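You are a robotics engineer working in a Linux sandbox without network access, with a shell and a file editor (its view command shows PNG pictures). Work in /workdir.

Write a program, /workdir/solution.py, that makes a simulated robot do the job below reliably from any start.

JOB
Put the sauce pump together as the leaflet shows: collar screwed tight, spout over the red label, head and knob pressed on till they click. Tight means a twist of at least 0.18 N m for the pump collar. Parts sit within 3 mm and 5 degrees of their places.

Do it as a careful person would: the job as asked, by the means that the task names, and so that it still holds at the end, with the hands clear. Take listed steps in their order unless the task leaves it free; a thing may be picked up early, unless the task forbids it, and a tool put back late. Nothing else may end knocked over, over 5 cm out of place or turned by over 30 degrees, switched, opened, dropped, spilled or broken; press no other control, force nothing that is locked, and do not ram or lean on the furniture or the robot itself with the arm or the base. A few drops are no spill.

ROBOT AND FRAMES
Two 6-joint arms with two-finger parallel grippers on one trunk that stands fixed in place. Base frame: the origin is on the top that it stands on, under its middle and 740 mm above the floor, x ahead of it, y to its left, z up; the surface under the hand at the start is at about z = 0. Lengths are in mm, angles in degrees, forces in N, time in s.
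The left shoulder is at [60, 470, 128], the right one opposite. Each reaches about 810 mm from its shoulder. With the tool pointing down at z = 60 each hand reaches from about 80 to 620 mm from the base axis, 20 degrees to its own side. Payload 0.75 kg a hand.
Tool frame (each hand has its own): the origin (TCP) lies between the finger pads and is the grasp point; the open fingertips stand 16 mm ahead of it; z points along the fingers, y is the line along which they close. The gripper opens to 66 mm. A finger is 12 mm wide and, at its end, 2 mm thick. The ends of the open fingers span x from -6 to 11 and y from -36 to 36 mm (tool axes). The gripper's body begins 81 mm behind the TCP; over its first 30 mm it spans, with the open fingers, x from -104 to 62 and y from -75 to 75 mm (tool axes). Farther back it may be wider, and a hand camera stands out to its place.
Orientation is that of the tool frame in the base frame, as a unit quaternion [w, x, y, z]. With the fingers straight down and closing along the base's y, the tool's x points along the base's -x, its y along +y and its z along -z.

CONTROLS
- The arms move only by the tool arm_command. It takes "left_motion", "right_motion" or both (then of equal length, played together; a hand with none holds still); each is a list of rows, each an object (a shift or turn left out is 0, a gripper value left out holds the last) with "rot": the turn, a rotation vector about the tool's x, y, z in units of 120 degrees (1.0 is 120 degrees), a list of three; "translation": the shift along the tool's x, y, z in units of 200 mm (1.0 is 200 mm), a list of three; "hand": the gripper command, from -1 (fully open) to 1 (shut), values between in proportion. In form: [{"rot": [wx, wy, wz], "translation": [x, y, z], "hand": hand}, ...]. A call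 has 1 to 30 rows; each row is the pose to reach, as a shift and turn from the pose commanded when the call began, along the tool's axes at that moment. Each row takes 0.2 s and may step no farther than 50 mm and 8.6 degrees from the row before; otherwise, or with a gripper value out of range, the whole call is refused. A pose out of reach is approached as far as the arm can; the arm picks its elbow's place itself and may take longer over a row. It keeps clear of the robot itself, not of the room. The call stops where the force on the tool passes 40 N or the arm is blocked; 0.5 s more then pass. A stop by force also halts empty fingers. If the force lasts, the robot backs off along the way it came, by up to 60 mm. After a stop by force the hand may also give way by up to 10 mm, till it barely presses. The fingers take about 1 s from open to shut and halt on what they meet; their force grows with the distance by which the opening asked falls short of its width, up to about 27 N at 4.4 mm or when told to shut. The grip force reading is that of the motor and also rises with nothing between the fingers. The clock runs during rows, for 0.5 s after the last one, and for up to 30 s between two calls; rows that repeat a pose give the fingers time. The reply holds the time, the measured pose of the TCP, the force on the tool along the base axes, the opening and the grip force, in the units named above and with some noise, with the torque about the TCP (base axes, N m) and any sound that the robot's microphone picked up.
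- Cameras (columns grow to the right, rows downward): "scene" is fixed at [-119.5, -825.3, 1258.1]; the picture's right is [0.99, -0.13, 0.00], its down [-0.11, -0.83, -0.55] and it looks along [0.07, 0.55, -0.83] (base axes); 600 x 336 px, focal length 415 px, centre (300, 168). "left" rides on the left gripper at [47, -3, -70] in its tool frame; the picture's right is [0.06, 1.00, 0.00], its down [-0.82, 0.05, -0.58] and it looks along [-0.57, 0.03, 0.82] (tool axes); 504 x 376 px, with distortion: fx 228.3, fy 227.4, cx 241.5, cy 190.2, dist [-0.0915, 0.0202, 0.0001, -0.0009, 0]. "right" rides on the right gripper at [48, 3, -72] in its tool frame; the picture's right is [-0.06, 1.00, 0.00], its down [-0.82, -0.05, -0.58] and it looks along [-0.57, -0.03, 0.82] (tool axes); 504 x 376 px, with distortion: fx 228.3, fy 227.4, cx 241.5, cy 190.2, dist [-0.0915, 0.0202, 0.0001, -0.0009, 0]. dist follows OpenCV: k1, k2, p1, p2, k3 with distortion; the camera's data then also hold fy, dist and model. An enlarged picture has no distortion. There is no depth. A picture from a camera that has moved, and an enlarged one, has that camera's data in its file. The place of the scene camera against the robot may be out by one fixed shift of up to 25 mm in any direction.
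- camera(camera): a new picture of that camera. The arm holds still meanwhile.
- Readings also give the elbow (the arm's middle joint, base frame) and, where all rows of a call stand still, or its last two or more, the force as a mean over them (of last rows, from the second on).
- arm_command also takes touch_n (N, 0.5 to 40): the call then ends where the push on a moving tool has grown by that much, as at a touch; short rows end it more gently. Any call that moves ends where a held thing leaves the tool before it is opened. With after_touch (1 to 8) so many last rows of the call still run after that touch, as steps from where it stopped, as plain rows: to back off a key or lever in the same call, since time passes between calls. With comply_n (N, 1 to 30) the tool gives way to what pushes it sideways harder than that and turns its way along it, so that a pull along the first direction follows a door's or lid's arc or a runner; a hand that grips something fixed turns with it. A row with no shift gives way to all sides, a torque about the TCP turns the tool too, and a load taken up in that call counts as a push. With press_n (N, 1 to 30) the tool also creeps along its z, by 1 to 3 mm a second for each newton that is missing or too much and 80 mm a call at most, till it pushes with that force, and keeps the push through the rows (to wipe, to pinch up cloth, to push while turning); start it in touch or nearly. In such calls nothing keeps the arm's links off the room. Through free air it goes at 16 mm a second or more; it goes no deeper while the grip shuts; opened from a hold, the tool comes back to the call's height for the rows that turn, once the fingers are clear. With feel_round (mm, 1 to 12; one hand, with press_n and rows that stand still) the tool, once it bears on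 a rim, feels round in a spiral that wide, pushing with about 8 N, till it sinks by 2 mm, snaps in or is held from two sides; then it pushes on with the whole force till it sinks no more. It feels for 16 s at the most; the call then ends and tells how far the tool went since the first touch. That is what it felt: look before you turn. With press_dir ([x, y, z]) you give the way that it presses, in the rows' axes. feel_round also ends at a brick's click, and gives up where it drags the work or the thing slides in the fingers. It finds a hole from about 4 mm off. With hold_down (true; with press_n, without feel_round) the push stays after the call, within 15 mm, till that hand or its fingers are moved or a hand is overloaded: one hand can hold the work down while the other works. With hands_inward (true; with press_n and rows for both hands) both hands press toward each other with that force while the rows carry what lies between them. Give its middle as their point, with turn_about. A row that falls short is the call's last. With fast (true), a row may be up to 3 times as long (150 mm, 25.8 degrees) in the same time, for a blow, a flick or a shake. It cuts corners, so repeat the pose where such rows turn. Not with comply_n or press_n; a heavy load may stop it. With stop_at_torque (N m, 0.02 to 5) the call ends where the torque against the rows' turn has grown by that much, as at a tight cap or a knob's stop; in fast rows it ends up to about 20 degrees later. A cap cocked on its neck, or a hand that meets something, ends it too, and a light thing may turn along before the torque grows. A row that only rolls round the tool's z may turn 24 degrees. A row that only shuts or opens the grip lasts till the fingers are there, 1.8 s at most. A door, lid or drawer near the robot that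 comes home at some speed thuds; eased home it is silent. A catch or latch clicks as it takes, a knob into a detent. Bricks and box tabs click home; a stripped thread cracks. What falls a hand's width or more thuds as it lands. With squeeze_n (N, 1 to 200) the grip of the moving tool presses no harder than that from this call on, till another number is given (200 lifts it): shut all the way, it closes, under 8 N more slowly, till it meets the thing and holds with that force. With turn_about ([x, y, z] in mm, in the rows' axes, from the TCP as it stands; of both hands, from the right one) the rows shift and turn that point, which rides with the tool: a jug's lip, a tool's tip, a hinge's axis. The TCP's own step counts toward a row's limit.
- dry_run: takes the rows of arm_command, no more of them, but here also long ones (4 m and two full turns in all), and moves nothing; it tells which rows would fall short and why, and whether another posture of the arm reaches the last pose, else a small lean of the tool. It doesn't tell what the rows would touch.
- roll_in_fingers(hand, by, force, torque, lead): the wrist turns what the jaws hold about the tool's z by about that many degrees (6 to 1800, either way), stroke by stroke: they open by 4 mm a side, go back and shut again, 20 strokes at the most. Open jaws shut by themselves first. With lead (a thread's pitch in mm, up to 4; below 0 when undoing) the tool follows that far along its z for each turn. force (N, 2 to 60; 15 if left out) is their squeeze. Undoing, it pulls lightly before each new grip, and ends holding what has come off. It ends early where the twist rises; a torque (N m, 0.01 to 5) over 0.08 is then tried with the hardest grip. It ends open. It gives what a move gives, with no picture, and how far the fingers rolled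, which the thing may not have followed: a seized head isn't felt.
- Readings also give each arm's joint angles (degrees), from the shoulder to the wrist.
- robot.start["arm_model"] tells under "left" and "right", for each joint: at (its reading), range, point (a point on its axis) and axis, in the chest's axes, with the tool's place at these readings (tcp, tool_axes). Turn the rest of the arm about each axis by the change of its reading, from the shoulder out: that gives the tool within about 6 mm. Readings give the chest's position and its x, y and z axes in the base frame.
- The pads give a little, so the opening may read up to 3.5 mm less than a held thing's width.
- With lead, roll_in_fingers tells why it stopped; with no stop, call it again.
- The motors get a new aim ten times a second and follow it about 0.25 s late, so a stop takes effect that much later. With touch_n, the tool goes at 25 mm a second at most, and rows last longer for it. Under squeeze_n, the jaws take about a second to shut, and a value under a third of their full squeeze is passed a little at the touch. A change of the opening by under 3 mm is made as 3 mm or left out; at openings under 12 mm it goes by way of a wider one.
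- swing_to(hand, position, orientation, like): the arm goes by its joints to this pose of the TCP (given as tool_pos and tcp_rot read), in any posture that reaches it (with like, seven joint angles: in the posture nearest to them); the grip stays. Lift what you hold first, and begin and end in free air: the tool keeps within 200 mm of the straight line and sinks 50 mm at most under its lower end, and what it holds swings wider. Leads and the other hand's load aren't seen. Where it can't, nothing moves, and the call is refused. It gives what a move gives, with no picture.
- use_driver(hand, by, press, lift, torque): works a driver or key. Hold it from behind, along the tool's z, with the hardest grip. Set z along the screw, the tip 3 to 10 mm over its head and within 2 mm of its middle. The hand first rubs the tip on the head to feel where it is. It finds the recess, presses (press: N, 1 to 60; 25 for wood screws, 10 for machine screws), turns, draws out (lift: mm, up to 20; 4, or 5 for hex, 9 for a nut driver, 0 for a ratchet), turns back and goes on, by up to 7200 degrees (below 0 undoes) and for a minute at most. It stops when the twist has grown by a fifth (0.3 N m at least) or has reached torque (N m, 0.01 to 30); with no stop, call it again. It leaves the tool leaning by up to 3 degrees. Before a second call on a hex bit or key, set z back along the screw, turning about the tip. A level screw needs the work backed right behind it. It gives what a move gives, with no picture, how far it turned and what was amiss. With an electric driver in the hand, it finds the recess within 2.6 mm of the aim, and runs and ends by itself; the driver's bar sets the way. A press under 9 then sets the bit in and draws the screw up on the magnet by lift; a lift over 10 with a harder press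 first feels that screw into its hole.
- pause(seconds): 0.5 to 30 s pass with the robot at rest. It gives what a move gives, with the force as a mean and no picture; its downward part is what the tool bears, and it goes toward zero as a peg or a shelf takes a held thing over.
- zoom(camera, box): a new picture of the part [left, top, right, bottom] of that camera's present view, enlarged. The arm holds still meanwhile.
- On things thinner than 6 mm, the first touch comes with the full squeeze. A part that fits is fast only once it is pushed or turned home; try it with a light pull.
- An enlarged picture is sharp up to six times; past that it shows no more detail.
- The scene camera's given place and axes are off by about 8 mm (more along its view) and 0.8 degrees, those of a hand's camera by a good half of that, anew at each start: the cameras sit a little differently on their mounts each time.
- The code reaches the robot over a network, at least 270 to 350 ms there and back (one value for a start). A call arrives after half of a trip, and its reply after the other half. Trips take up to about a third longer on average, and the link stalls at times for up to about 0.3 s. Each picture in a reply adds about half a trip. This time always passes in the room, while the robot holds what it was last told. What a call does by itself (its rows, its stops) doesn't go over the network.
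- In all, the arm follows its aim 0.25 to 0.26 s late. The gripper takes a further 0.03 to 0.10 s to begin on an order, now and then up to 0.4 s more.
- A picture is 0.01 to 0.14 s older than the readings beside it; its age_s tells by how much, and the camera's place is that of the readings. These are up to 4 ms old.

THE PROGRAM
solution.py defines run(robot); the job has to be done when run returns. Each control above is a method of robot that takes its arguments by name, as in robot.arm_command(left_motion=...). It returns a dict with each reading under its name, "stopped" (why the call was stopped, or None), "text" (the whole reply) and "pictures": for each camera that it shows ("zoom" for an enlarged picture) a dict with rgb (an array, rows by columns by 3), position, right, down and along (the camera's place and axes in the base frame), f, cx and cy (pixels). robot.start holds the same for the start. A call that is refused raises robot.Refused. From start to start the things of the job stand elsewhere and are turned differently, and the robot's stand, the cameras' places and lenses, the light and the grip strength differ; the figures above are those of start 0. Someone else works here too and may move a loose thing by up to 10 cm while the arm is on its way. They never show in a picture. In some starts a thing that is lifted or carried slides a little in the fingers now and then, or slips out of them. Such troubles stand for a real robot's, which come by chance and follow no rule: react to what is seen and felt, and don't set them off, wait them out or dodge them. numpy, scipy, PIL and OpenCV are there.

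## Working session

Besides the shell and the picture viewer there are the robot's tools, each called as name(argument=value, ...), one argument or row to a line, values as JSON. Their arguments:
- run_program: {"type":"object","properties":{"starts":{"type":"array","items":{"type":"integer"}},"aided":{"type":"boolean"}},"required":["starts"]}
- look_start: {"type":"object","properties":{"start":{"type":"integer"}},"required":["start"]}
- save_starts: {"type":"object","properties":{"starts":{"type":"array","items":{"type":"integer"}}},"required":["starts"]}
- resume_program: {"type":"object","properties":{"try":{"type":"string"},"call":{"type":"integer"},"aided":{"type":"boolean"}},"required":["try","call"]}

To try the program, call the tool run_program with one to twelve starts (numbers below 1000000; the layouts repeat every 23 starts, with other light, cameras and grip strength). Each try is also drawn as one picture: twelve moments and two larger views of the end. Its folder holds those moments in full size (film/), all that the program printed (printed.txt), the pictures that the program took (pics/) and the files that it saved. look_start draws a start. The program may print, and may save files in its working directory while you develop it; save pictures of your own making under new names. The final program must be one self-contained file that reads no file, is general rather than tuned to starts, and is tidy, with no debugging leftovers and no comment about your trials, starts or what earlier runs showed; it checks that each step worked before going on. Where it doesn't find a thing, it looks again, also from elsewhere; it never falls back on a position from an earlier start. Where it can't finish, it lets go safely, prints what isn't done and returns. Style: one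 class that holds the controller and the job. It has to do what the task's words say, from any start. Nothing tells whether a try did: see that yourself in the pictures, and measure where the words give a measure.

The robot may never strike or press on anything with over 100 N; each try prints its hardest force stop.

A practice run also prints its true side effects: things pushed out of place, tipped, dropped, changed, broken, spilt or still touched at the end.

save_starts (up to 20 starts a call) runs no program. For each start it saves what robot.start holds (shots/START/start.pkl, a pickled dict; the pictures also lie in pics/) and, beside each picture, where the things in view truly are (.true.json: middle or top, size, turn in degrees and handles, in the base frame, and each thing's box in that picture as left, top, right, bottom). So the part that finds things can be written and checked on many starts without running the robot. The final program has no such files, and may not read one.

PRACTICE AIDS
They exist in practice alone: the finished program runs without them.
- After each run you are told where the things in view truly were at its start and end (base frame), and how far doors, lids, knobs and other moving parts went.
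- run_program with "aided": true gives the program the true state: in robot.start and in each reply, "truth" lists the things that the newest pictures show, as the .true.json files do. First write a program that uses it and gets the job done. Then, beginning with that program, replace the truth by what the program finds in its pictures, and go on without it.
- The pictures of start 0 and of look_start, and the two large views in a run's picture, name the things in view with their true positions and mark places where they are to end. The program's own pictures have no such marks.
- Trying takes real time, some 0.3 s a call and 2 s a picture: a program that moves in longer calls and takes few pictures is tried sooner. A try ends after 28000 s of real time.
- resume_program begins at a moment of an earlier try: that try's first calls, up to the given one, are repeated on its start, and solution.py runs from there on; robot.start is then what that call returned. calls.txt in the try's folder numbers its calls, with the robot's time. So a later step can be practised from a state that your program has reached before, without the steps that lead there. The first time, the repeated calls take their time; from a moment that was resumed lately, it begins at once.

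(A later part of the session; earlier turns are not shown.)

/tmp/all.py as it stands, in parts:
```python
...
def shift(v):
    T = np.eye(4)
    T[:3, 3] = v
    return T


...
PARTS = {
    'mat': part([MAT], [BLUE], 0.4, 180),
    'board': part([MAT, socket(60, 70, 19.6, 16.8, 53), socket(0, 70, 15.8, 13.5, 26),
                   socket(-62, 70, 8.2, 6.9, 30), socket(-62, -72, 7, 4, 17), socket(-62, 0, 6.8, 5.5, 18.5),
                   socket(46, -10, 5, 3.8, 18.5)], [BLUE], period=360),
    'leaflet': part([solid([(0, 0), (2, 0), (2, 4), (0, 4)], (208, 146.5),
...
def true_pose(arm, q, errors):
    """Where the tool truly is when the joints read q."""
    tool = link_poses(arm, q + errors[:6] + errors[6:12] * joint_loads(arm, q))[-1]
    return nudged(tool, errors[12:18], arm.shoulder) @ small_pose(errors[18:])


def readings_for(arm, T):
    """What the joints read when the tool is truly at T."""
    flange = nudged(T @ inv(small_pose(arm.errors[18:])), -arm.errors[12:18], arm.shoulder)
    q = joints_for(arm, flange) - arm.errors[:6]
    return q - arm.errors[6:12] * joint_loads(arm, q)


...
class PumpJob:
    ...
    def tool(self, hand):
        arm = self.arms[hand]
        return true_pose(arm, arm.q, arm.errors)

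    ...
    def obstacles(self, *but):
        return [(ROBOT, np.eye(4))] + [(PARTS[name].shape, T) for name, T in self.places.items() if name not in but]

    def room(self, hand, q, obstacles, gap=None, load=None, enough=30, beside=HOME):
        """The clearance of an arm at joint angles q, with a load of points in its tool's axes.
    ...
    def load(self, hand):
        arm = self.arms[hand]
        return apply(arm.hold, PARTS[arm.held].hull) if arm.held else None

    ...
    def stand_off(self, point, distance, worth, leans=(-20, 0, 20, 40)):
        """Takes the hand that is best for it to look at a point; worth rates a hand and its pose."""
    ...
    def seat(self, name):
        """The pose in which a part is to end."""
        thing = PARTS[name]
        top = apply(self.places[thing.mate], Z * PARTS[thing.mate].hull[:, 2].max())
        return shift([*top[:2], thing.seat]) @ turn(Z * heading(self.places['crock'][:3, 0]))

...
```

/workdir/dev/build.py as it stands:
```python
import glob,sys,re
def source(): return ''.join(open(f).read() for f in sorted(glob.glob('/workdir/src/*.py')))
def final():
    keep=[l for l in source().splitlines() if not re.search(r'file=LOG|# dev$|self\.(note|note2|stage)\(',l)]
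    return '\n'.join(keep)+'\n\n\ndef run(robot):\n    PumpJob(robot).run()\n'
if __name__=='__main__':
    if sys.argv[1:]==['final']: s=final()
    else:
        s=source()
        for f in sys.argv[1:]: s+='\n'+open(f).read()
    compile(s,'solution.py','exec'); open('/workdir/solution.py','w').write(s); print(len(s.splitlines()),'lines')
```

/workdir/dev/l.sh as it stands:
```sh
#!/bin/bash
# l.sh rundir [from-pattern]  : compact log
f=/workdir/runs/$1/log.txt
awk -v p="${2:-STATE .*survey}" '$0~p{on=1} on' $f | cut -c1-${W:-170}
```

run_program(
  starts=[69,48,49,51,53,54,55],
  aided=true,
)

```text
start 69: the program ran to its end; ended at 1647 s after 945 calls; force stops 0; side effects: none; picture: runs/034_start69/film.png
truly, at the start (base frame, mm): sauce crock middle [115.0, -111.0, 60.0], turned -146.0 degrees; crock lid middle [-242.0, -268.0, 23.0], turned 54.0 degrees; pump cylinder middle [64.0, 287.0, 64.0], turned -42.0 degrees; valve ball middle [240.0, 59.0, 16.0], turned 145.0 degrees; pump spring middle [44.0, 86.0, 12.0], turned 130.0 degrees; pump piston middle [-49.0, -65.0, 43.0], turned -88.0 degrees; portion ring middle [182.0, 74.0, 15.0], turned 129.0 degrees; pump collar middle [-192.0, -436.0, 19.0], turned 31.0 degrees; spout head middle [266.0, 127.0, 28.0], turned 45.0 degrees; pump knob middle [-68.0, -168.0, 9.0], turned -164.0 degrees; glass cloth middle [326.0, 383.0, 24.0], its own corners [[303.0, 286.0, 13.0], [243.0, 407.0, 1.0], [336.0, 401.0, 58.0], [478.0, 349.0, 2.0]], 25% lying open; blue peg board middle [205.0, 120.0, 27.0], turned 45.0 degrees
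truly, at the end (base frame, mm): sauce crock middle [114.0, -110.0, 60.0], turned -148.0 degrees; crock lid middle [114.0, -110.0, 127.0], turned 32.0 degrees; pump cylinder middle [113.0, -109.0, 87.0], turned 68.0 degrees; valve ball middle [113.0, -109.0, 42.0], turned -140.0 degrees; pump spring middle [113.0, -109.0, 90.0], turned -78.0 degrees; portion ring middle [113.0, -109.0, 162.0], turned -152.0 degrees; pump collar middle [114.0, -110.0, 142.0], turned -101.0 degrees; spout head middle [98.0, -83.0, 208.0], turned -148.0 degrees; pump knob middle [113.0, -109.0, 228.0], turned -88.0 degrees; glass cloth middle [326.0, 383.0, 24.0], its own corners [[303.0, 286.0, 13.0], [243.0, 407.0, 1.0], [336.0, 401.0, 58.0], [478.0, 349.0, 2.0]], 25% lying open
The pump is put together.

start 48: the program ran to its end; ended at 2138 s after 1193 calls; force stops 1, the hardest at 40 N; side effects: none; picture: runs/034_start48/film.png
truly, at the start (base frame, mm): sauce crock middle [179.0, -17.0, 60.0], turned 67.0 degrees; crock lid middle [-107.0, -191.0, 23.0], turned 40.0 degrees; pump cylinder middle [166.0, 172.0, 72.0], turned 157.0 degrees; valve ball middle [299.0, 117.0, 16.0], turned -1.0 degrees; pump spring middle [26.0, 258.0, 31.0], turned -117.0 degrees; pump piston middle [175.0, 371.0, 43.0], turned 51.0 degrees; portion ring middle [232.0, 147.0, 15.0], turned 45.0 degrees; pump collar middle [-173.0, -410.0, 13.0], turned 113.0 degrees; spout head middle [297.0, 188.0, 23.0], turned -118.0 degrees; pump knob middle [243.0, -140.0, 9.0], turned 170.0 degrees; glass cloth middle [397.0, 453.0, 24.0], its own corners [[373.0, 357.0, 13.0], [314.0, 478.0, 1.0], [406.0, 472.0, 58.0], [549.0, 420.0, 2.0]], 25% lying open; blue peg board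 middle [276.0, 191.0, 27.0], turned 45.0 degrees
truly, at the end (base frame, mm): sauce crock middle [158.0, -41.0, 60.0], turned 68.0 degrees; crock lid middle [158.0, -40.0, 127.0], turned 68.0 degrees; pump cylinder middle [285.0, 124.0, 26.0], turned 113.0 degrees; valve ball middle [145.0, -60.0, 16.0], turned 14.0 degrees; pump spring middle [139.0, 0.0, 20.0], turned -11.0 degrees; pump piston middle [162.0, -97.0, 46.0], turned -122.0 degrees; portion ring middle [232.0, 148.0, 15.0], turned 45.0 degrees; pump collar middle [-173.0, -410.0, 13.0], turned 113.0 degrees; spout head middle [293.0, 197.0, 18.0], turned 67.0 degrees; pump knob middle [243.0, -140.0, 9.0], turned 170.0 degrees; glass cloth middle [397.0, 453.0, 24.0], its own corners [[373.0, 357.0, 13.0], [314.0, 478.0, 1.0], [406.0, 472.0, 58.0], [549.0, 420.0, 2.0]], 25% lying open; blue peg board middle [276.0, 191.0, 27.0], turned 45.0 degrees
Given up: the piston is nowhere to be seen.
Not done: piston, collar, ring, head, knob

start 49: the program ran to its end; ended at 795 s after 424 calls; force stops 2, the hardest at 44 N; side effects: sauce pump lid on the floor; sauce pump cylinder on the floor; sauce pump ball on the floor; picture: runs/034_start49/film.png
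truly, at the start (base frame, mm): sauce crock middle [88.0, -110.0, 60.0], turned 50.0 degrees; crock lid middle [-206.0, -235.0, 23.0], turned 43.0 degrees; pump cylinder middle [320.0, -52.0, 64.0], turned -15.0 degrees; pump spring middle [46.0, 70.0, 31.0], turned 8.0 degrees; pump piston middle [189.0, 347.0, 43.0], turned -176.0 degrees; portion ring middle [235.0, 63.0, 15.0], turned -108.0 degrees; pump collar middle [-78.0, -319.0, 21.0], turned 109.0 degrees; spout head middle [266.0, 127.0, 28.0], turned 45.0 degrees; pump knob middle [-64.0, -146.0, 9.0], turned 10.0 degrees; blue peg board middle [205.0, 120.0, 27.0], turned 45.0 degrees; glass cloth middle [326.0, 383.0, 24.0], its own corners [[303.0, 286.0, 13.0], [243.0, 407.0, 1.0], [336.0, 401.0, 58.0], [478.0, 349.0, 2.0]], 25% lying open
truly, at the end (base frame, mm): sauce crock middle [162.0, -152.0, 60.0], turned 58.0 degrees; crock lid middle [520.0, -679.0, -725.0], turned 95.0 degrees; pump cylinder middle [512.0, -335.0, -722.0], turned 14.0 degrees; pump spring middle [46.0, 70.0, 31.0], turned 8.0 degrees; pump piston middle [189.0, 347.0, 43.0], turned -176.0 degrees; portion ring middle [233.0, 61.0, 15.0], turned -102.0 degrees; pump collar middle [-78.0, -319.0, 21.0], turned 109.0 degrees; spout head middle [259.0, 131.0, 27.0], turned 58.0 degrees; pump knob middle [-64.0, -146.0, 9.0], turned 10.0 degrees; glass cloth middle [326.0, 383.0, 24.0], its own corners [[303.0, 286.0, 13.0], [243.0, 407.0, 1.0], [336.0, 401.0, 58.0], [478.0, 349.0, 2.0]], 25% lying open
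Given up: the cylinder is not where it was.
Not done: ball, spring, piston, collar, ring, head, knob

start 51: the program ran to its end; ended at 1650 s after 804 calls; force stops 0; side effects: none; picture: runs/034_start51/film.png
truly, at the start (base frame, mm): sauce crock middle [188.0, -9.0, 60.0], turned 61.0 degrees; crock lid middle [-173.0, -214.0, 23.0], turned 62.0 degrees; pump cylinder middle [91.0, 51.0, 64.0], turned -133.0 degrees; valve ball middle [332.0, 125.0, 16.0], turned -96.0 degrees; pump spring middle [40.0, 80.0, 31.0], turned -16.0 degrees; pump piston middle [127.0, 105.0, 10.0], turned -55.0 degrees; portion ring middle [232.0, 147.0, 15.0], turned 45.0 degrees; pump collar middle [120.0, -136.0, 13.0], turned 21.0 degrees; spout head middle [297.0, 222.0, 18.0], turned -96.0 degrees; pump knob middle [-103.0, -373.0, 14.0], turned -150.0 degrees; glass cloth middle [397.0, 453.0, 24.0], its own corners [[373.0, 357.0, 13.0], [314.0, 478.0, 1.0], [406.0, 472.0, 58.0], [549.0, 420.0, 2.0]], 25% lying open; blue peg board middle [276.0, 191.0, 27.0], turned 45.0 degrees
truly, at the end (base frame, mm): sauce crock middle [188.0, -8.0, 60.0], turned 61.0 degrees; crock lid middle [188.0, -8.0, 127.0], turned 61.0 degrees; pump cylinder middle [188.0, -7.0, 87.0], turned -56.0 degrees; valve ball middle [188.0, -7.0, 42.0], turned -172.0 degrees; pump spring middle [188.0, -8.0, 90.0], turned 154.0 degrees; pump piston middle [188.0, -8.0, 158.0], turned 90.0 degrees; portion ring middle [188.0, -7.0, 162.0], turned 140.0 degrees; pump collar middle [188.0, -8.0, 142.0], turned -120.0 degrees; spout head middle [216.0, -21.0, 208.0], turned 65.0 degrees; pump knob middle [188.0, -8.0, 228.0], turned -56.0 degrees; glass cloth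 middle [397.0, 453.0, 24.0], its own corners [[373.0, 357.0, 13.0], [314.0, 478.0, 1.0], [406.0, 472.0, 58.0], [549.0, 420.0, 2.0]], 25% lying open; blue peg board middle [276.0, 191.0, 27.0], turned 45.0 degrees
The pump is put together.

start 53: the program ran to its end; ended at 1695 s after 795 calls; force stops 0; side effects: none; picture: runs/034_start53/film.png
truly, at the start (base frame, mm): sauce crock middle [162.0, -28.0, 60.0], turned 136.0 degrees; crock lid middle [-159.0, -221.0, 23.0], turned 67.0 degrees; pump cylinder middle [49.0, 205.0, 64.0], turned 164.0 degrees; valve ball middle [320.0, 126.0, 16.0], turned -167.0 degrees; pump spring middle [327.0, 356.0, 12.0], turned -42.0 degrees; pump piston middle [49.0, 100.0, 43.0], turned 54.0 degrees; portion ring middle [245.0, 148.0, 15.0], turned 48.0 degrees; pump collar middle [-10.0, -156.0, 18.0], turned 105.0 degrees; spout head middle [336.0, 223.0, 18.0], turned 88.0 degrees; pump knob middle [-89.0, -344.0, 17.0], turned 95.0 degrees; glass cloth middle [397.0, 453.0, 24.0], its own corners [[373.0, 357.0, 13.0], [314.0, 478.0, 1.0], [406.0, 472.0, 58.0], [549.0, 420.0, 2.0]], 25% lying open; blue peg board middle [287.0, 194.0, 27.0], turned 48.0 degrees
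truly, at the end (base frame, mm): sauce crock middle [162.0, -27.0, 60.0], turned 135.0 degrees; crock lid middle [162.0, -27.0, 127.0], turned 136.0 degrees; pump cylinder middle [162.0, -27.0, 87.0], turned -178.0 degrees; valve ball middle [162.0, -27.0, 42.0], turned 155.0 degrees; pump spring middle [162.0, -27.0, 90.0], turned 180.0 degrees; pump piston middle [161.0, -27.0, 158.0], turned -156.0 degrees; portion ring middle [161.0, -27.0, 162.0], turned -79.0 degrees; pump collar middle [162.0, -27.0, 142.0], turned 169.0 degrees; spout head middle [183.0, -6.0, 209.0], turned 136.0 degrees; pump knob middle [161.0, -28.0, 229.0], turned 86.0 degrees; glass cloth middle [379.0, 455.0, 17.0], its own corners [[365.0, 365.0, 18.0], [297.0, 477.0, 1.0], [383.0, 480.0, 55.0], [532.0, 406.0, 2.0]], 26% lying open; blue peg board middle [286.0, 196.0, 27.0], turned 47.0 degrees
The pump is put together.

start 54: the program ran to its end; ended at 1865 s after 814 calls; force stops 0; side effects: none; picture: runs/034_start54/film.png
truly, at the start (base frame, mm): sauce crock middle [195.0, 2.0, 60.0], turned 52.0 degrees; crock lid middle [-138.0, -167.0, 23.0], turned 50.0 degrees; pump cylinder middle [223.0, 256.0, 72.0], turned -7.0 degrees; pump piston middle [67.0, 91.0, 43.0], turned -28.0 degrees; portion ring middle [267.0, 182.0, 15.0], turned 45.0 degrees; pump collar middle [-105.0, -349.0, 18.0], turned 95.0 degrees; spout head middle [369.0, 232.0, 18.0], turned -173.0 degrees; pump knob middle [16.0, -107.0, 9.0], turned -40.0 degrees; glass cloth middle [432.0, 489.0, 24.0], its own corners [[409.0, 392.0, 13.0], [349.0, 513.0, 1.0], [442.0, 507.0, 58.0], [584.0, 455.0, 2.0]], 25% lying open; blue peg board middle [311.0, 226.0, 27.0],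 turned 45.0 degrees
truly, at the end (base frame, mm): sauce crock middle [195.0, 4.0, 60.0], turned 48.0 degrees; crock lid middle [195.0, 4.0, 127.0], turned 48.0 degrees; pump cylinder middle [195.0, 5.0, 87.0], turned 121.0 degrees; valve ball middle [195.0, 5.0, 42.0], turned -27.0 degrees; pump spring middle [195.0, 5.0, 90.0], turned -134.0 degrees; pump piston middle [195.0, 5.0, 158.0], turned -84.0 degrees; portion ring middle [196.0, 4.0, 162.0], turned -132.0 degrees; pump collar middle [195.0, 4.0, 142.0], turned 10.0 degrees; spout head middle [218.0, -17.0, 208.0], turned 47.0 degrees; pump knob middle [196.0, 4.0, 228.0], turned -69.0 degrees; glass cloth middle [432.0, 489.0, 24.0], its own corners [[409.0, 392.0, 13.0], [349.0, 513.0, 1.0], [442.0, 507.0, 58.0], [584.0, 455.0, 2.0]], 25% lying open; blue peg board middle [311.0, 227.0, 27.0], turned 45.0 degrees
The pump is put together.

start 55: the program ran to its end; ended at 1651 s after 759 calls; force stops 1, the hardest at 40 N; side effects: none; picture: runs/034_start55/film.png
truly, at the start (base frame, mm): sauce crock middle [172.0, 32.0, 60.0], turned 39.0 degrees; crock lid middle [-117.0, -191.0, 23.0], turned 29.0 degrees; pump cylinder middle [474.0, 247.0, 64.0], turned -4.0 degrees; valve ball middle [318.0, 132.0, 23.0], turned 45.0 degrees; pump spring middle [242.0, 384.0, 31.0], turned -60.0 degrees; pump piston middle [112.0, 226.0, 43.0], turned 127.0 degrees; portion ring middle [267.0, 182.0, 15.0], turned 45.0 degrees; pump collar middle [-33.0, -277.0, 21.0], turned -8.0 degrees; spout head middle [335.0, 226.0, 18.0], turned 83.0 degrees; pump knob middle [178.0, -154.0, 9.0], turned -139.0 degrees; blue peg board middle [311.0, 226.0, 27.0], turned 45.0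 degrees; glass cloth middle [432.0, 489.0, 24.0], its own corners [[409.0, 392.0, 13.0], [349.0, 513.0, 1.0], [442.0, 507.0, 58.0], [584.0, 455.0, 2.0]], 25% lying open
truly, at the end (base frame, mm): sauce crock middle [172.0, 31.0, 60.0], turned 38.0 degrees; crock lid middle [172.0, 32.0, 127.0], turned 38.0 degrees; pump cylinder middle [172.0, 31.0, 87.0], turned -157.0 degrees; valve ball middle [172.0, 31.0, 42.0], turned -33.0 degrees; pump spring middle [172.0, 32.0, 90.0], turned -140.0 degrees; pump piston middle [172.0, 32.0, 158.0], turned 45.0 degrees; portion ring middle [172.0, 32.0, 162.0], turned -36.0 degrees; pump collar middle [172.0, 32.0, 142.0], turned 143.0 degrees; spout head middle [191.0, 8.0, 208.0], turned 38.0 degrees; pump knob middle [172.0, 32.0, 228.0], turned -174.0 degrees; glass cloth middle [432.0, 489.0, 24.0], its own corners [[409.0, 392.0, 13.0], [349.0, 513.0, 1.0], [442.0, 507.0, 58.0], [584.0, 455.0, 2.0]], 25% lying open; blue peg board middle [307.0, 229.0, 27.0], turned 46.0 degrees
The pump is put together.
```

```bash
cd /workdir; python3 dev/s.py 034; sort -k5 -n tmp/mon.txt | tail -2
```

```text
034_start48 cpu 332 mem 383 lid R (0,21,0) 64 0.96; cylinder L (15,127,0) 59 0.86; ball L (0,10,0) 35 0.96; 
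   stopped stopped in row 26 (left hand): the force on the tool passed its limit at 40 N (the readings are from a; 
   !! the left arm was stopped on its way  @269; 
   !! the cylinder is not where it was  @276; 
   !! the ball has fallen beside the cylinder  @324; ball L (0,10,0) 35 1.03; spring L (15,54,0) 44 0.86; piston L (15,64,0) 34 0.86; 
   !! the piston is not to be seen on the cylinder  @538; 
   !! the piston is not to be seen on the cylinder  @546; 
   !! the piston is nowhere to be seen  @682; 
   !! the piston is nowhere to be seen  @805; 
   !! the piston is nowhere to be seen  @935; 
   !! the piston is nowhere to be seen  @1056; 
   !! the piston is nowhere to be seen  @1191; END
034_start49 cpu 170 mem 381 lid R (0,21,0) 64 0.95; cylinder R (0,127,0) 59 0.97; ball R (0,10,0) 35 0.97; 
   stopped stopped in row 21 (right hand): the force on the tool passed its limit at 42 N (the readings are from ; 
   !! the right arm was stopped on its way  @328; 
   stopped stopped in row 4 (right hand): the force on the tool passed its limit at 44 N (the readings are from a; 
   !! the right arm was stopped on its way  @333; 
   !! the cylinder is not where it was  @340; 
   !! the cylinder is not where it was  @360; 
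   !! the cylinder is not where it was  @380; 
   !! the cylinder is not where it was  @401; 
   !! the cylinder is not where it was  @422; END
034_start51 cpu 199 mem 395 lid R (0,21,0) 64 0.96; 
   stopped stopped in row 8 (right hand): the held thing left the tool; the commanded pose is now the measured on; 
   !! the right hand was stopped  @160; lid R (0,21,0) 64 1.09; 
   stopped stopped in row 7 (right hand): the held thing left the tool; the commanded pose is now the measured on; 
   !! the right hand was stopped  @196; lid R (0,21,0) 64 1.16; cylinder L (15,127,0) 59 0.88; ball L (0,10,0) 35 0.97; spring L (0,54,0) 44 0.93; piston L (-90,44,3.5) 34 0.3; collar R (0,15,0) 66.0 0.95; scr right -315 0.0; ring L (0,10.5,0) 48 0.9; head L (-75,6,0) 48 0.51; sp-1.8; knob R (-30,10,0) 58 0.78; sp-1.9; END
034_start53 cpu 201 mem 352 lid R (0,21,0) 64 0.95; cylinder L (15,127,0) 59 0.74; ball L (0,10,0) 35 0.98; spring L (45,54,0) 44 0.71; piston L (15,64,0) 34 0.86; collar R (0,15,0) 66.0 0.95; scr left -315 0.0; ring L (-15,10.5,0) 48 0.83; head L (60,38.5,0) 30 0.51; sp-0.1; knob R (0,10,0) 58 0.9; sp-0.1; END
034_start54 cpu 180 mem 332 lid R (0,21,0) 64 0.96; 
   !! the lid would not go in  @160; cylinder L (15,127,0) 59 0.86; ball L (0,10,0) 35 0.98; spring L (0,54,0) 44 0.98; piston L (0,64,0) 34 0.89; collar R (0,15,0) 66.0 0.97; scr right -315 0.0; ring L (0,10.5,0) 48 0.94; head L (-45,6,0) 48 0.58; sp0.9; knob R (-15,10,0) 58 0.83; sp1.2; END
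034_start55 cpu 175 mem 365 lid R (0,21,0) 64 0.95; cylinder L (15,127,0) 59 0.87; ball L (0,10,0) 35 0.98; spring L (0,54,0) 44 0.99; piston L (0,64,0) 34 0.97; collar R (-15,15,0) 66.0 0.84; scr right -315 0.0; ring L (0,10.5,0) 48 0.97; 
   stopped stopped in row 16 (left hand): the force on the tool passed its limit at 40 N (the readings are from a; head L (-60,6,0) 48 0.54; sp0.7; knob R (-15,10,0) 58 0.85; 
   !! the knob is not where it was  @650; knob R (15,10,0) 58 1.11; sp0.2; END
034_start69 cpu 232 mem 372 lid R (0,21,0) 64 0.94; cylinder L (45,127,0) 59 0.68; ball R (0,10,0) 35 0.97; spring L (-60,54,0) 44 0.61; piston R (30,64,0) 34 0.76; collar R (30,15,0) 66.0 0.65; 
   !! the right hand does not get to its place  @477; collar R (60,15,0) 66.0 0.61; scr right -315 0.0; ring R (0,10.5,0) 48 0.97; head L (-30,18,0) 48 0.73; 
   !! the head is not where it was  @768; head L (-30,18,0) 48 0.81; sp0.5; knob R (0,10,0) 58 0.95; sp0.7; END
18:27:31 3.12 1.51 0.71 2304 1680
18:28:31 2.73 1.67 0.82 2329 1654
```

```bash
cd /workdir && W=220 dev/l.sh 034_start48 'grip ball' | head -42; echo; W=220 dev/l.sh 034_start49 'grip ball' | head -42
```

```text
grip ball left (0, 10, 0) 35 0.96 
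  fit 236 ball left 0.64/0.64 112 moved [ 0.9  1.1  0.1  0.   0.  -0. ] tilt 0.0 vs truth [ 2.4  1.6 -0.4] 0
  fit 238 ball left 0.59/0.59 136 moved [-0.   0.5  0.4 -0.   0.  -0. ] tilt 0.1 vs truth [2.4 2.1 0. ] 0
  steer left 2 [4.0, 2.6, 1.8]
  steer left 1.5 [0.4]
at grip [-0.01  0.41  0.08 -0.    0.05  0.07]
gap 13.3 15 25.1
  fit 245 ball left 0.39/0.39 139 moved [ 0.1  0.1  0.4 -0.  -0.  -0. ] tilt 0.0 vs truth [2.4 2.4 0.8] 0
  fit 248 ball left 0.40/0.40 145 moved [-0.1  0.1 -0.2 -0.  -0.  -0. ] tilt 0.5 vs truth [3.7 1.7 1.1] 1
  fit 249 cylinder left 0.85/0.85 104 moved [ 0.3  0.4  0.4 -0.  -0.  -0. ] tilt 0.0 vs truth [3.5 1.2 0.4] 0
  fit 252 ball left 0.40/0.40 146 moved [ 0. -0.  0. -0.  0. -0.] tilt 0.3 vs truth [ 3.   1.6 -0.3] 1
  steer left 0.9 [1.9, 1.9, 0.8]
  fit 256 ball left 0.39/0.39 145 moved [ 0.  0.  0.  0. -0.  0.] tilt 0.1 vs truth [2.6 1.4 1.4] 0
  steer left 1.2 [2.5, 1.8, 1.7, 1.2]
  st h115 261 lag [-0.8  1.1 -2.8  0.4  0.2 -0.3] F [0.4, -0.5, -1.8] M [-0.05, -0.06, 0.06] gap 13.3  []
  fit 262 ball left 0.43/0.43 147 moved [-0.1  0.1  0.4  0.   0.  -0. ] tilt 0.4 vs truth [3.6 1.5 1.7] 1
stopped stopped in row 26 (left hand): the force on the tool passed its limit at 40 N (the readings are from after the stop); the commanded pose is now the measured one
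TROUBLE the left arm was stopped on its way 
cpu 135 mem 353
STATE 269_trouble call 269
  fit 276 cylinder left 0.11/0.11 152 moved [ 3.4  2.   0.   0.  -0.  -0. ] tilt 0.0 vs truth [ 27.9   5.2 -93. ] 36
TROUBLE the cylinder is not where it was 
cpu 136 mem 353
STATE 276_trouble call 276
  fit 281 board scene 0.71/0.71 462 moved [ 0.1  0.1  0.1 -0.1 -0.1  0.1] tilt 0.1 vs truth [ 1.   1.3 -0.4] 0
  fit 282 mat scene 0.94/0.94 253 moved [-0.1 -0.2 -0.   0.  -0.   0. ] tilt 0.0
  fit 283 lid scene 0.72/0.72 396 moved [-21.3 -26.1   0.2  -0.    0.2   1.6] tilt 0.2 vs truth [ 2.2  0.1 -0.3] 0
MOVED lid [-21.32 -26.07   0.    -0.     0.     1.65]
  fit 288 cylinder left 0.58/0.58 148 moved [-0.2  0.9  6.2 -0.  -0.  -0. ] tilt 0.0 vs truth [-125.  -164.    67.2] 88
  fit 289 ball left 0.02/0.02 96 moved [-0.  0.  0.  0.  0. -0.] tilt 0.0 vs truth [  17.  -164.9   34. ] 155
  fit 310 ball scene 0.54/0.54 40 moved [ 0.3 -0.7 -0.  -0.   0.   0. ] tilt 0.0 vs truth [ 1.2  0.2 -0.5] 155
  fit 311 ball scene 0.25/0.14 40 moved [-0.5  0.5  0.  -0.  -0.  -0. ] tilt 0.0 vs truth [276.3 309.5  -0.5] 155
  fit 312 ball scene 0.30/0.23 40 moved [ 0.3 -1.7 -0.1  0.   0.   0. ] tilt 0.0 vs truth [288.3 279.3  -0.6] 155
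  fit 313 ball scene 0.23/0.23 40 moved [-0.1  0.4  0.  -0.   0.  -0. ] tilt 0.0 vs truth [67.1 -3.4  7.5] 155
  fit 314 ball scene 0.10/0.07 40 moved [-12.5   0.1   2.2  -0.3  -2.9  -0.4] tilt 3.0 vs truth [ 75.8 -25.8   1.7] 155
  fit 315 ball scene 0.30/0.30 40 moved [-0.8 -2.6 -0.1  0.  -0.  -0. ] tilt 0.0 vs truth [164.4 363.4  -0.6] 155
  fit 316 ball scene 0.19/0.11 40 moved [ 1.7 -3.7 -0.6  1.2  1.9 -0.3] tilt 2.3 vs truth [ 70.3 -22.2  -1.1] 155
  fit 317 ball scene 0.18/0.00 40 moved [-5.9  0.9  1.2  0.1 -3.1 -0.1] tilt 3.1 vs truth [ -77.5 -372.4    0.7] 155
  fit 322 ball left 0.53/0.53 80 moved [  0.6   0.3  -1.  -15.   -0.1   0. ] tilt 15.0 vs truth [ 1.8  0.4 -1.5] 155
  fit 324 ball left 0.56/0.56 80 moved [ 0.5  0.1 -1.1  0.  16.  -0.2] tilt 16.0 vs truth [ 1.9  0.8 -1.6] 155
TROUBLE the ball has fallen beside the cylinder 
cpu 141 mem 381

grip ball right (0, 10, 0) 35 0.97 
  fit 296 ball right 0.52/0.52 104 moved [  0.7   0.6  -2.2  13.1 -16.9   0.1] tilt 21.4 vs truth [-4.9  4.6 -2.1] 0
  fit 298 ball right 0.58/0.58 141 moved [ 1.4  0.6  0.5  0.  -0.  -0. ] tilt 21.4 vs truth [-3.5  5.2 -1.6] 0
  steer right 2 [4.3, 1.9]
  steer right 1.5 [2.1, 2.4, 0.6]
at grip [ 0.23 -0.42  1.04 -0.09 -0.19 -0.17]
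gap 14.8 15 26.8
  fit 306 ball right 0.30/0.30 160 moved [-1.8 -1.1  4.1  0.   0.  -0. ] tilt 21.4 vs truth [-5.7  4.8  1.7] 101
  fit 309 ball right 0.39/0.39 160 moved [-0.1 -0.1  0.2  0.   0.   0. ] tilt 0.5 vs truth [-4.2  3.3  0.7] 87
  fit 310 cylinder right 0.84/0.84 113 moved [-0.  -0.4  0.2 -0.  -0.   0. ] tilt 0.0 vs truth [-4.8  2.2  0.2] 0
  fit 313 ball right 0.45/0.45 160 moved [ 0.  -0.1  0.2  0.   0.  -0. ] tilt 0.3 vs truth [-4.8  3.2  0.7] 87
  steer right 0.9 [4.3, 0.8]
  fit 316 ball right 0.45/0.45 160 moved [-0.  -0.1  0.1  0.   0.  -0. ] tilt 0.2 vs truth [-4.2  2.5  1.2] 87
  steer right 1.2 [1.5, 1.4, 0.8]
  st h115 320 lag [ 0.6  0.  -0.3 -0.1  0.  -0.1] F [0.7, 7.5, 0.6] M [-0.1, 0.09, 0.02] gap 13.2  []
  fit 321 ball right 0.46/0.46 160 moved [ 0.  -0.   0.1 -0.   0.  -0. ] tilt 0.1 vs truth [-4.2  2.2  0.8] 87
stopped stopped in row 21 (right hand): the force on the tool passed its limit at 42 N (the readings are from after the stop); the commanded pose is now the measured one
TROUBLE the right arm was stopped on its way 
cpu 154 mem 381
STATE 328_trouble call 328
stopped stopped in row 4 (right hand): the force on the tool passed its limit at 44 N (the readings are from after the stop); the commanded pose is now the measured one
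TROUBLE the right arm was stopped on its way 
cpu 155 mem 381
STATE 333_trouble call 333
  fit 340 cylinder right 0.19/0.19 139 moved [ 2.9  0.6  0.   0.  -0.  -0. ] tilt 0.0 vs truth [ -4.9  -0.2 -53. ] 8
TROUBLE the cylinder is not where it was 
cpu 155 mem 381
STATE 340_trouble call 340
  fit 345 board scene 0.69/0.69 472 moved [-8.5 -3.9  0.  -0.   0.1  5.8] tilt 0.1 vs truth [-5.6  4.2 -0.5] 0
MOVED board [-8.49 -3.95  0.   -0.    0.    5.83]
  fit 346 mat scene 0.87/0.87 229 moved [0.  0.4 0.  0.  0.  0. ] tilt 0.0
  fit 347 lid scene 0.32/0.32 332 moved [ 72.5 -40.1  -0.3  -1.2   0.9   7.2] tilt 1.5 vs truth [-364.3  530.1  851.2] 0
  fit 348 lid scene 0.31/0.31 325 moved [71.5 23.4  0.  -0.1  0.1  7.3] tilt 0.1 vs truth [-365.3  528.6  851.5] 0
  fit 349 lid scene 0.28/0.28 349 moved [  75.9 -108.5   -0.2   -0.5    0.6    7.2] tilt 0.8 vs truth [-360.9  526.7  851.3] 0
  fit 350 lid scene 0.29/0.29 330 moved [140.8 -43.6  -0.1  -0.5   0.5   7.2] tilt 0.7 vs truth [-361.   526.6  851.4] 0
  fit 351 lid scene 0.26/0.26 287 moved [137.9  25.6  -0.   -0.1   0.2   7.3] tilt 0.2 vs truth [-363.8  530.8  851.5] 0
  fit 352 lid scene 0.20/0.20 358 moved [-32.9  -6.5  -0.   -0.    0.   -7. ] tilt 0.0 vs truth [-534.7  628.7  851.5] 0
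  fit 353 lid scene 0.33/0.33 346 moved [  6.7 -41.3  -0.   -0.1   0.1   7.3] tilt 0.2 vs truth [-365.1  528.9  851.5] 0
  fit 354 lid scene 0.32/0.32 330 moved [ 6.3 23.2  0.  -0.1  0.   7.3] tilt 0.1 vs truth [-365.4  528.4  851.5] 0
  fit 355 lid scene 0.28/0.04 358 moved [45.6 54.7  0.  -0.  -0.   0.4] tilt 0.0 vs truth [-326.2  689.9  851.5] 0
  fit 360 cylinder right 0.08/0.08 144 moved [ 1.5 -1.3  0.  -0.  -0.   0. ] tilt 0.0 vs truth [-427.2  224.9  809. ] 88
TROUBLE the cylinder is not where it was 
```

```bash
cd /workdir && sed -n 255,272p runs/034_start48/calls.txt | cut -c1-200; sed -n 318,334p runs/034_start49/calls.txt | cut -c1-200; ls runs/034_start48/ runs/034_start48/film | head -50 | tr '\n' ' '
```

```text
255 612.9 s arm_command
256 613.3 s zoom
257 615.6 s arm_command
258 620.8 s arm_command
259 625.8 s arm_command
260 631.0 s arm_command
261 632.9 s arm_command
262 633.2 s zoom
263 635.3 s arm_command
264 636.6 s arm_command
265 639.0 s arm_command
266 639.5 s dry_run
267 640.0 s dry_run
268 640.4 s dry_run
269 646.4 s arm_command
270 648.5 s arm_command
271 649.5 s arm_command
272 649.9 s dry_run
318 630.6 s arm_command
319 635.7 s arm_command
320 637.6 s arm_command
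321 637.9 s zoom
322 640.0 s arm_command
323 641.2 s arm_command
324 643.5 s arm_command
325 643.9 s dry_run
326 644.3 s dry_run
327 644.7 s dry_run
328 650.0 s arm_command
329 651.1 s arm_command
330 657.0 s arm_command
331 657.4 s dry_run
332 657.7 s dry_run
333 659.2 s arm_command
334 660.3 s arm_command
runs/034_start48/: calls.txt film film.png fits log.txt pics printed.txt solution.py state_1056_trouble.pkl state_117_survey.pkl state_1191_trouble.pkl state_1193_clear_away.pkl state_162_lid.pkl state_229_cylinder.pkl state_269_trouble.pkl state_276_trouble.pkl state_324_trouble.pkl state_368_ball.pkl state_469_spring.pkl state_538_trouble.pkl state_546_trouble.pkl state_682_trouble.pkl state_805_trouble.pkl state_935_trouble.pkl  runs/034_start48/film: 00_0s.png 01_54s.png 02_105s.png 03_172s.png 04_310s.png 05_489s.png 06_762s.png 07_1015s.png 08_1253s.png 09_1464s.png 10_1802s.png 11_2138s.png 
```

```bash
cd /workdir && cat > tmp/g2.py <<'E'
import sys,time,glob; sys.path.insert(0,'dev')
from lib import *
for run,st,f in (('034_start48','269','0262'),('034_start49','328','0321')):
    d,truth,n=pickle.load(open(f'runs/{run}/state_{st}_trouble.pkl','rb'))
    J=PumpJob.__new__(PumpJob); J.__dict__.update(d)
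    v=pickle.load(open(glob.glob(f'runs/{run}/fits/{f}*pkl')[0],'rb'))[0]; hand=v['camera']
    arm=J.arms[hand]
    print(run,'stop q',arm.q,'tool',J.tool(hand)[:3,3],'before',readings_for(arm,v['tool']),v['tool'][:3,3])
    print(J.reply['text'][:900])
    print(J.places['cylinder'][:3,3],J.mounted, list(J.places))
    arm.q=readings_for(arm,v['tool']@shift(-40*Z)); arm.gap=21
    J.reaches=lambda *a:True; J.allowed=lambda *a:True; J.set_gap=lambda *a:0
    def follow(h,path):
        for q in path: print('  ',q.round(0),true_pose(J.arms[h],q,J.arms[h].errors)[:3,3].round(),round(J.room(h,q,J.obstacles(),enough=45)))
        return True
    J.follow=follow
    mouth = J.seat('cylinder')[:3, 3] + Z * PARTS['cylinder'].face[0]
    J.stand_off(mouth, 130, lambda hand, T: 1, [-20])
E
python3 tmp/g2.py
```

```text
034_start48 stop q [61.97 21.77 57.45 22.18 91.65 94.13] tool [227.47   5.95 256.46] before [75.91 30.53 58.18  2.01 91.66  6.58] [181.9  -16.83 165.64]
clock: 646.4
left_tool_pos: [223.7, 1.8, 257.7]
left_tcp_rot: [-0.171, -0.251, 0.946, -0.116]
left_ft_force: [0.9, 0.7, -3.8]
left_wrist_torque: [-0.03, -0.04, 0.04]
left_finger_gap: 16.2
left_gripper_force: 0.0
left_joint angles: [62.0, 21.8, 0.0, 57.4, 22.2, 91.7, 94.1]
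left_elbow: [138.1, 323.0, 384.0]
right_tool_pos: [300.0, -469.7, 325.3]
right_tcp_rot: [-0.006, -0.001, 1.0, 0.0]
right_ft_force: [-0.7, -0.7, -0.6]
right_wrist_torque: [0.02, -0.01, 0.02]
right_finger_gap: 65.6
right_gripper_force: 0.0
right_joint angles: [0.1, -19.2, 0.0, 90.9, 0.0, 109.0, -0.1]
right_elbow: [18.0, -470.0, 430.8]
left joints allow a turn about the tool's z of: [270.0, -80.0]
chest position: [-0.1, -0.2, 128.0]
chest axes: [[1.0, 0.0, 0.0], [0.0, 1.0, 0.0], [0.0, 0.0, 1.0]]
stops so far: 1, the hardest at 40 N
stopped in row 26 (left hand): the force on the tool passed its limit at 40 N (the readings 
[181.51 -14.8   23.  ] ['lid', 'cylinder', 'ball'] ['board', 'mat', 'crock', 'leaflet', 'knob', 'ring', 'collar', 'head', 'piston', 'spring', 'lid', 'cylinder', 'ball']
   [ 76.  28.  48.   2. 100.   7.] [181. -11. 237.] 45
   [ 76.  24.  48.   2. 100.   7.] [179.  -3. 269.] 45
   [ 76.  21.  48.   2. 100.   7.] [177.   6. 299.] 45
   [ 76.  17.  48.   2. 100.   7.] [174.  18. 329.] 45
   [ 76.  13.  48.   2. 100.   7.] [171.  31. 358.] 45
   [ 76.  10.  48.   2. 100.   7.] [167.  46. 387.] 45
   [ 75.  11.  49.   3. 100.  12.] [169.  41. 377.] 45
   [75. 12. 50.  4. 99. 17.] [170.  37. 367.] 45
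   [74. 13. 50.  5. 99. 22.] [172.  32. 357.] 45
   [74. 14. 51.  7. 98. 27.] [173.  28. 347.] 45
   [73. 14. 51.  8. 98. 31.] [175.  24. 337.] 45
   [73. 15. 52.  9. 98. 36.] [177.  20. 327.] 45
   [72. 16. 52. 10. 97. 41.] [178.  17. 317.] 45
   [72. 17. 53. 11. 97. 46.] [180.  13. 307.] 45
   [71. 18. 54. 12. 96. 51.] [181.  10. 297.] 45
   [70. 19. 54. 13. 96. 56.] [183.   7. 287.] 45
   [70. 20. 55. 14. 95. 61.] [185.   5. 277.] 45
   [69. 21. 55. 16. 95. 66.] [186.   2. 267.] 45
   [69. 22. 56. 17. 94. 71.] [188.   0. 257.] 45
   [68. 23. 57. 18. 94. 76.] [189.  -2. 247.] 45
   [68. 24. 57. 19. 93. 81.] [191.  -4. 237.] 45
   [67. 25. 58. 20. 93. 86.] [192.  -5. 227.] 45
   [67. 26. 58. 21. 93. 91.] [194.  -7. 217.] 42
   [66. 27. 59. 22. 92. 96.] [195.  -8. 208.] 33
034_start49 stop q [73.51 -0.22 88.63 15.49 91.42 68.72] tool [ 100.64 -108.71  251.81] before [87.19  3.4  99.05 -5.14 78.52  2.48] [  84.31 -105.38  161.97]
clock: 650.0
left_tool_pos: [303.5, 466.3, 325.1]
left_tcp_rot: [-0.006, 0.003, 1.0, 0.002]
left_ft_force: [-0.3, -0.1, -0.3]
left_wrist_torque: [0.0, -0.01, -0.02]
left_finger_gap: 66.0
left_gripper_force: 0.0
left_joint angles: [1.1, -18.5, 0.0, 90.4, -0.2, 108.9, 0.6]
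left_elbow: [20.9, 470.9, 431.1]
right_tool_pos: [110.6, -110.9, 243.8]
right_tcp_rot: [-0.127, -0.045, 0.99, 0.045]
right_ft_force: [-1.7, -2.5, -1.0]
right_wrist_torque: [0.09, -0.42, -0.05]
right_finger_gap: 16.1
right_gripper_force: 0.0
right_joint angles: [73.5, -0.3, 0.0, 88.7, 15.6, 91.4, 68.6]
right_elbow: [77.0, -414.0, 427.9]
right joints allow a turn about the tool's z of: [100.0, -240.0]
chest position: [0.1, 0.1, 128.1]
chest axes: [[1.0, 0.0, 0.0], [0.0, 1.0, 0.0], [0.0, 0.0, 1.0]]
stops so far: 1, the hardest at 42 N
stopped in row 21 (right hand): the force on the tool passed its limit at 42 N (the readin
[  83.22 -108.81   23.  ] ['lid', 'cylinder', 'ball'] ['board', 'mat', 'crock', 'leaflet', 'knob', 'ring', 'head', 'piston', 'collar', 'spring', 'lid', 'cylinder', 'ball']
   [87. -3. 93. -5. 86.  2.] [  84. -114.  237.] 45
   [87. -9. 93. -5. 86.  2.] [  83. -126.  270.] 45
   [ 87. -14.  93.  -5.  86.   2.] [  82. -141.  303.] 45
   [ 87. -20.  93.  -5.  86.   2.] [  81. -159.  334.] 45
   [ 86. -18.  93.  -4.  86.   7.] [  82. -154.  324.] 45
   [ 85. -16.  92.  -2.  87.  12.] [  82. -149.  315.] 45
   [ 84. -15.  92.  -1.  87.  17.] [  83. -145.  306.] 45
   [ 83. -13.  92.   0.  87.  22.] [  85. -141.  297.] 45
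   [ 83. -11.  92.   2.  88.  26.] [  86. -137.  288.] 45
   [82. -9. 92.  3. 88. 31.] [  87. -133.  279.] 45
   [81. -8. 92.  4. 89. 36.] [  88. -129.  270.] 45
   [80. -6. 92.  6. 89. 41.] [  90. -126.  261.] 45
   [79. -4. 92.  7. 89. 46.] [  92. -123.  252.] 45
   [78. -3. 92.  8. 90. 50.] [  93. -120.  243.] 45
   [77. -1. 92. 10. 90. 55.] [  95. -117.  235.] 45
   [76.  1. 91. 11. 90. 60.] [  97. -115.  226.] 45
   [75.  3. 91. 13. 91. 65.] [  99. -112.  217.] 40
   [74.  4. 91. 14. 91. 70.] [ 101. -110.  209.] 33
```

```bash
cd /workdir && export W=190; dev/l.sh 034_start51 'grip lid' | head -38; echo ======54; dev/l.sh 034_start54 'grip lid' | sed -n 6,42p
```

```text
grip lid right (0, 21, 0) 64 0.96 
  fit 153 lid right 0.73/0.73 242 moved [-0.6  0.5 -0.8 -0.1 -0.1 -0.2] tilt 0.2 vs truth [-0.4 -1.7 -1.1] 0
  fit 155 lid right 0.71/0.71 284 moved [ 0.1  0.4 -0.3  0.  -0.2  0. ] tilt 0.2 vs truth [-0.3 -1.3 -1.4] 0
  steer right 2 [2.0]
  steer right 1.5 [2.2, 0.8]
at grip [-0.48  0.46  1.1  -0.08  0.18 -0.07]
gap 43.5 44 32.5
stopped stopped in row 8 (right hand): the held thing left the tool; the commanded pose is now the measured one
TROUBLE the right hand was stopped 
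cpu 132 mem 395
STATE 160_trouble call 160
  fit 184 lid scene 0.83/0.83 503 moved [ 0.6  0.5  0.4 -0.1  0.2  1.2] tilt 0.2 vs truth [ 1.  -2.1 -0.1] 0
grip lid right (0, 21, 0) 64 1.09 
  fit 190 lid right 0.74/0.74 235 moved [ 0.4  0.3 -0.9  0.1 -0.1 -0.2] tilt 0.0 vs truth [ 1.1 -1.9 -1.2] 0
  fit 192 lid right 0.78/0.78 283 moved [ 0.3  0.5 -0.4  0.1 -0.2  0. ] tilt 0.1 vs truth [ 1.3 -1.4 -1.5] 0
  steer right 2 [0.5]
  steer right 1.5 [0.4]
at grip [ 0.22  0.25 -0.55 -0.06  0.06 -0.21]
gap 42.3 44 33.2
stopped stopped in row 7 (right hand): the held thing left the tool; the commanded pose is now the measured one
TROUBLE the right hand was stopped 
cpu 139 mem 395
STATE 196_trouble call 196
  fit 221 lid scene 0.83/0.83 503 moved [ 0.2 -0.   0.4 -0.1  0.2  0.2] tilt 0.2 vs truth [ 0.7 -2.7 -0.1] 0
grip lid right (0, 21, 0) 64 1.16 
  fit 226 lid right 0.74/0.74 239 moved [-0.7  0.9 -0.9 -0.   0.  -0.2] tilt 0.2 vs truth [-0.3 -1.8 -1.1] 0
  fit 228 lid right 0.75/0.75 290 moved [ 0.1  0.1  0.   0.1 -0.1 -0. ] tilt 0.1 vs truth [-0.2 -1.7 -1.1] 0
  steer right 2 [3.6, 0.9]
  steer right 1.5 [1.9, 2.2, 0.9]
at grip [-0.5  -0.77  0.41 -0.07 -0.15 -0.46]
gap 43.5 44 33.8
  fit 236 lid right 0.74/0.74 329 moved [ 0.1  0.1 -0.3 -0.  -0.1 -0. ] tilt 0.5 vs truth [-0.2 -1.3 -1.2] 0
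  fit 240 lid right 0.67/0.67 309 moved [-0.2 -0.1 -6.9 -0.1  0.2 -4.6] tilt 0.6 vs truth [ 0.4  1.6 -0.1] 1
  fit 241 crock right 0.72/0.72 76 moved [ 0.4  0.1 -0.8 -0.3 -0.   0.3] tilt 0.3 vs truth [ 0.2  0.7 -0.8] 0
  fit 244 lid right 0.75/0.75 310 moved [ 0.   0.  -0.  -0.  -0.  -0.1] tilt 0.3 vs truth [-0.8  0.8  0.6] 0
  steer right 0.9 [2.0, 1.4, 1.7, 0.5]
  fit 249 lid right 0.76/0.76 310 moved [-0. -0. -0. -0.  0. -0.] tilt 0.1 vs truth [-1.1  1.4 -0.2] 0
  steer right 1.2 [0.3]
======54
at grip [ 0.91 -0.32 -1.34 -0.18 -0.22  0.13]
gap 43.5 44 33.5
  fit 137 lid right 0.71/0.71 294 moved [-0.1 -0.2 -0.1 -0.  -0.1  0.1] tilt 0.4 vs truth [-1.1  0.7  0.2] 0
  fit 140 lid right 0.77/0.77 294 moved [-0.  0.  0. -0.  0.  0.] tilt 0.5 vs truth [-0.6  0.7 -0.2] 0
  fit 141 crock right 0.82/0.39 62 moved [ 0.6  0.3  0.  -0.  -0.   0.1] tilt 0.0 vs truth [1.4 0.4 0. ] 0
  fit 145 lid right 0.68/0.68 294 moved [-0.2 -0.3 -3.9 -0.2  0.2  1.2] tilt 0.8 vs truth [-0.2  0.1  0.3] 1
  steer right 0.9 [0.6]
  fit 147 lid right 0.76/0.76 294 moved [-0.  0. -0.  0. -0.  0.] tilt 0.0 vs truth [-1.   0.8  0.6] 0
  steer right 1.2 [1.2]
  st h5 150 lag [ 0.   2.4 -0.2  0.2 -0.1  0.1] F [2.6, 11.0, 3.9] M [-0.34, -0.04, -0.04] gap 43.5  []
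  st h-1 154 lag [ 0.   2.2  5.7  0.8 -0.3  0.1] F [-0.6, -1.8, 0.9] M [-0.18, -0.17, -0.05] gap 43.5  []
  st h-4 158 lag [-0.4  1.6  8.5  1.  -0.2 -0. ] F [0.2, 0.4, 3.5] M [-0.08, 0.01, -0.01] gap 43.5  []
  fit 159 lid right 0.76/0.76 295 moved [ 0.2  0.2  0.3  1.6 -1.7  0.4] tilt 3.2 vs truth [-0.7  0.6  0.2] 3
TROUBLE the lid would not go in 
cpu 126 mem 332
STATE 160_trouble call 160
  fit 165 lid right 0.72/0.72 295 moved [-0.   0.   0.1  0.2 -0.1  0.1] tilt 0.2 vs truth [-0.5  0.9  0.2] 0
  fit 166 crock right 0.73/0.00 93 moved [-2.1  0.  -0.3 -0.   0.  -0.3] tilt 0.0 vs truth [-0.7  0.5 -0.3] 0
  fit 169 lid right 0.74/0.74 295 moved [-0.  -0.  -0.  -0.1  0.1 -0. ] tilt 0.1 vs truth [-0.6 -0.1  0.2] 0
  steer right 0.9 [4.8, 1.9, 0.7]
  fit 173 lid right 0.76/0.76 295 moved [-0. -0. -0.  0. -0.  0.] tilt 0.1 vs truth [-0.7 -0.1  0.5] 0
  steer right 1.2 [0.9]
  st h5 175 lag [ 0.4  0.3  0.9  0.1 -0.  -0.1] F [-0.6, -2.8, -2.9] M [-0.04, 0.02, 0.07] gap 43.5  []
  st h-1 177 lag [ 0.3  0.5  3.5  0.5 -0.2 -0.2] F [-0.3, 0.4, 0.2] M [-0.22, -0.01, -0.01] gap 43.5  []
  st h-4 178 lag [ 0.5  0.7  4.4  0.4 -0.1 -0.1] F [-2.7, -9.4, -4.9] M [0.08, -0.15, -0.05] gap 43.5  []
  fit 179 lid right 0.76/0.76 294 moved [-0.1 -0.2  0.  -0.5  0.2  0.2] tilt 0.1 vs truth [-0.2  0.3 -0.1] 0
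  fit 187 crock right 0.83/0.83 54 moved [0.1 1.  0.  0.  0.  0. ] tilt 0.1 vs truth [-0.5  1.5  0. ] 0
  fit 188 lid right 0.80/0.80 416 moved [-0.  -0.1  0.   0.1  0.  -0.1] tilt 0.1 vs truth [-0.5  0.4 -0.5] 0
inspect lid [-0. -0.  0.] 0.1
cpu 129 mem 332
STATE 188_lid call 188
  TRUE lid ([195.0, 3.0, 127.0], [112.0, 141.0], 52.0, 0)
  TRUE crock ([195.0, 2.0, 60.0], [0.0, 120.0], 52.0, 0)
grip cylinder left (15, 127, 0) 59 0.86 
  fit 197 cylinder left 0.81/0.81 180 moved [-0.7 -0.5 -0.3  0.1  0.   0. ] tilt 0.1 vs truth [ 0.1  0.3 -0.3] 0
  fit 199 cylinder left 0.85/0.85 183 moved [-0.1  0.1 -0.3 -0.   0.   0. ] tilt 0.1 vs truth [-0.   0.5 -0.6] 0
  steer left 2 [0.7]
```

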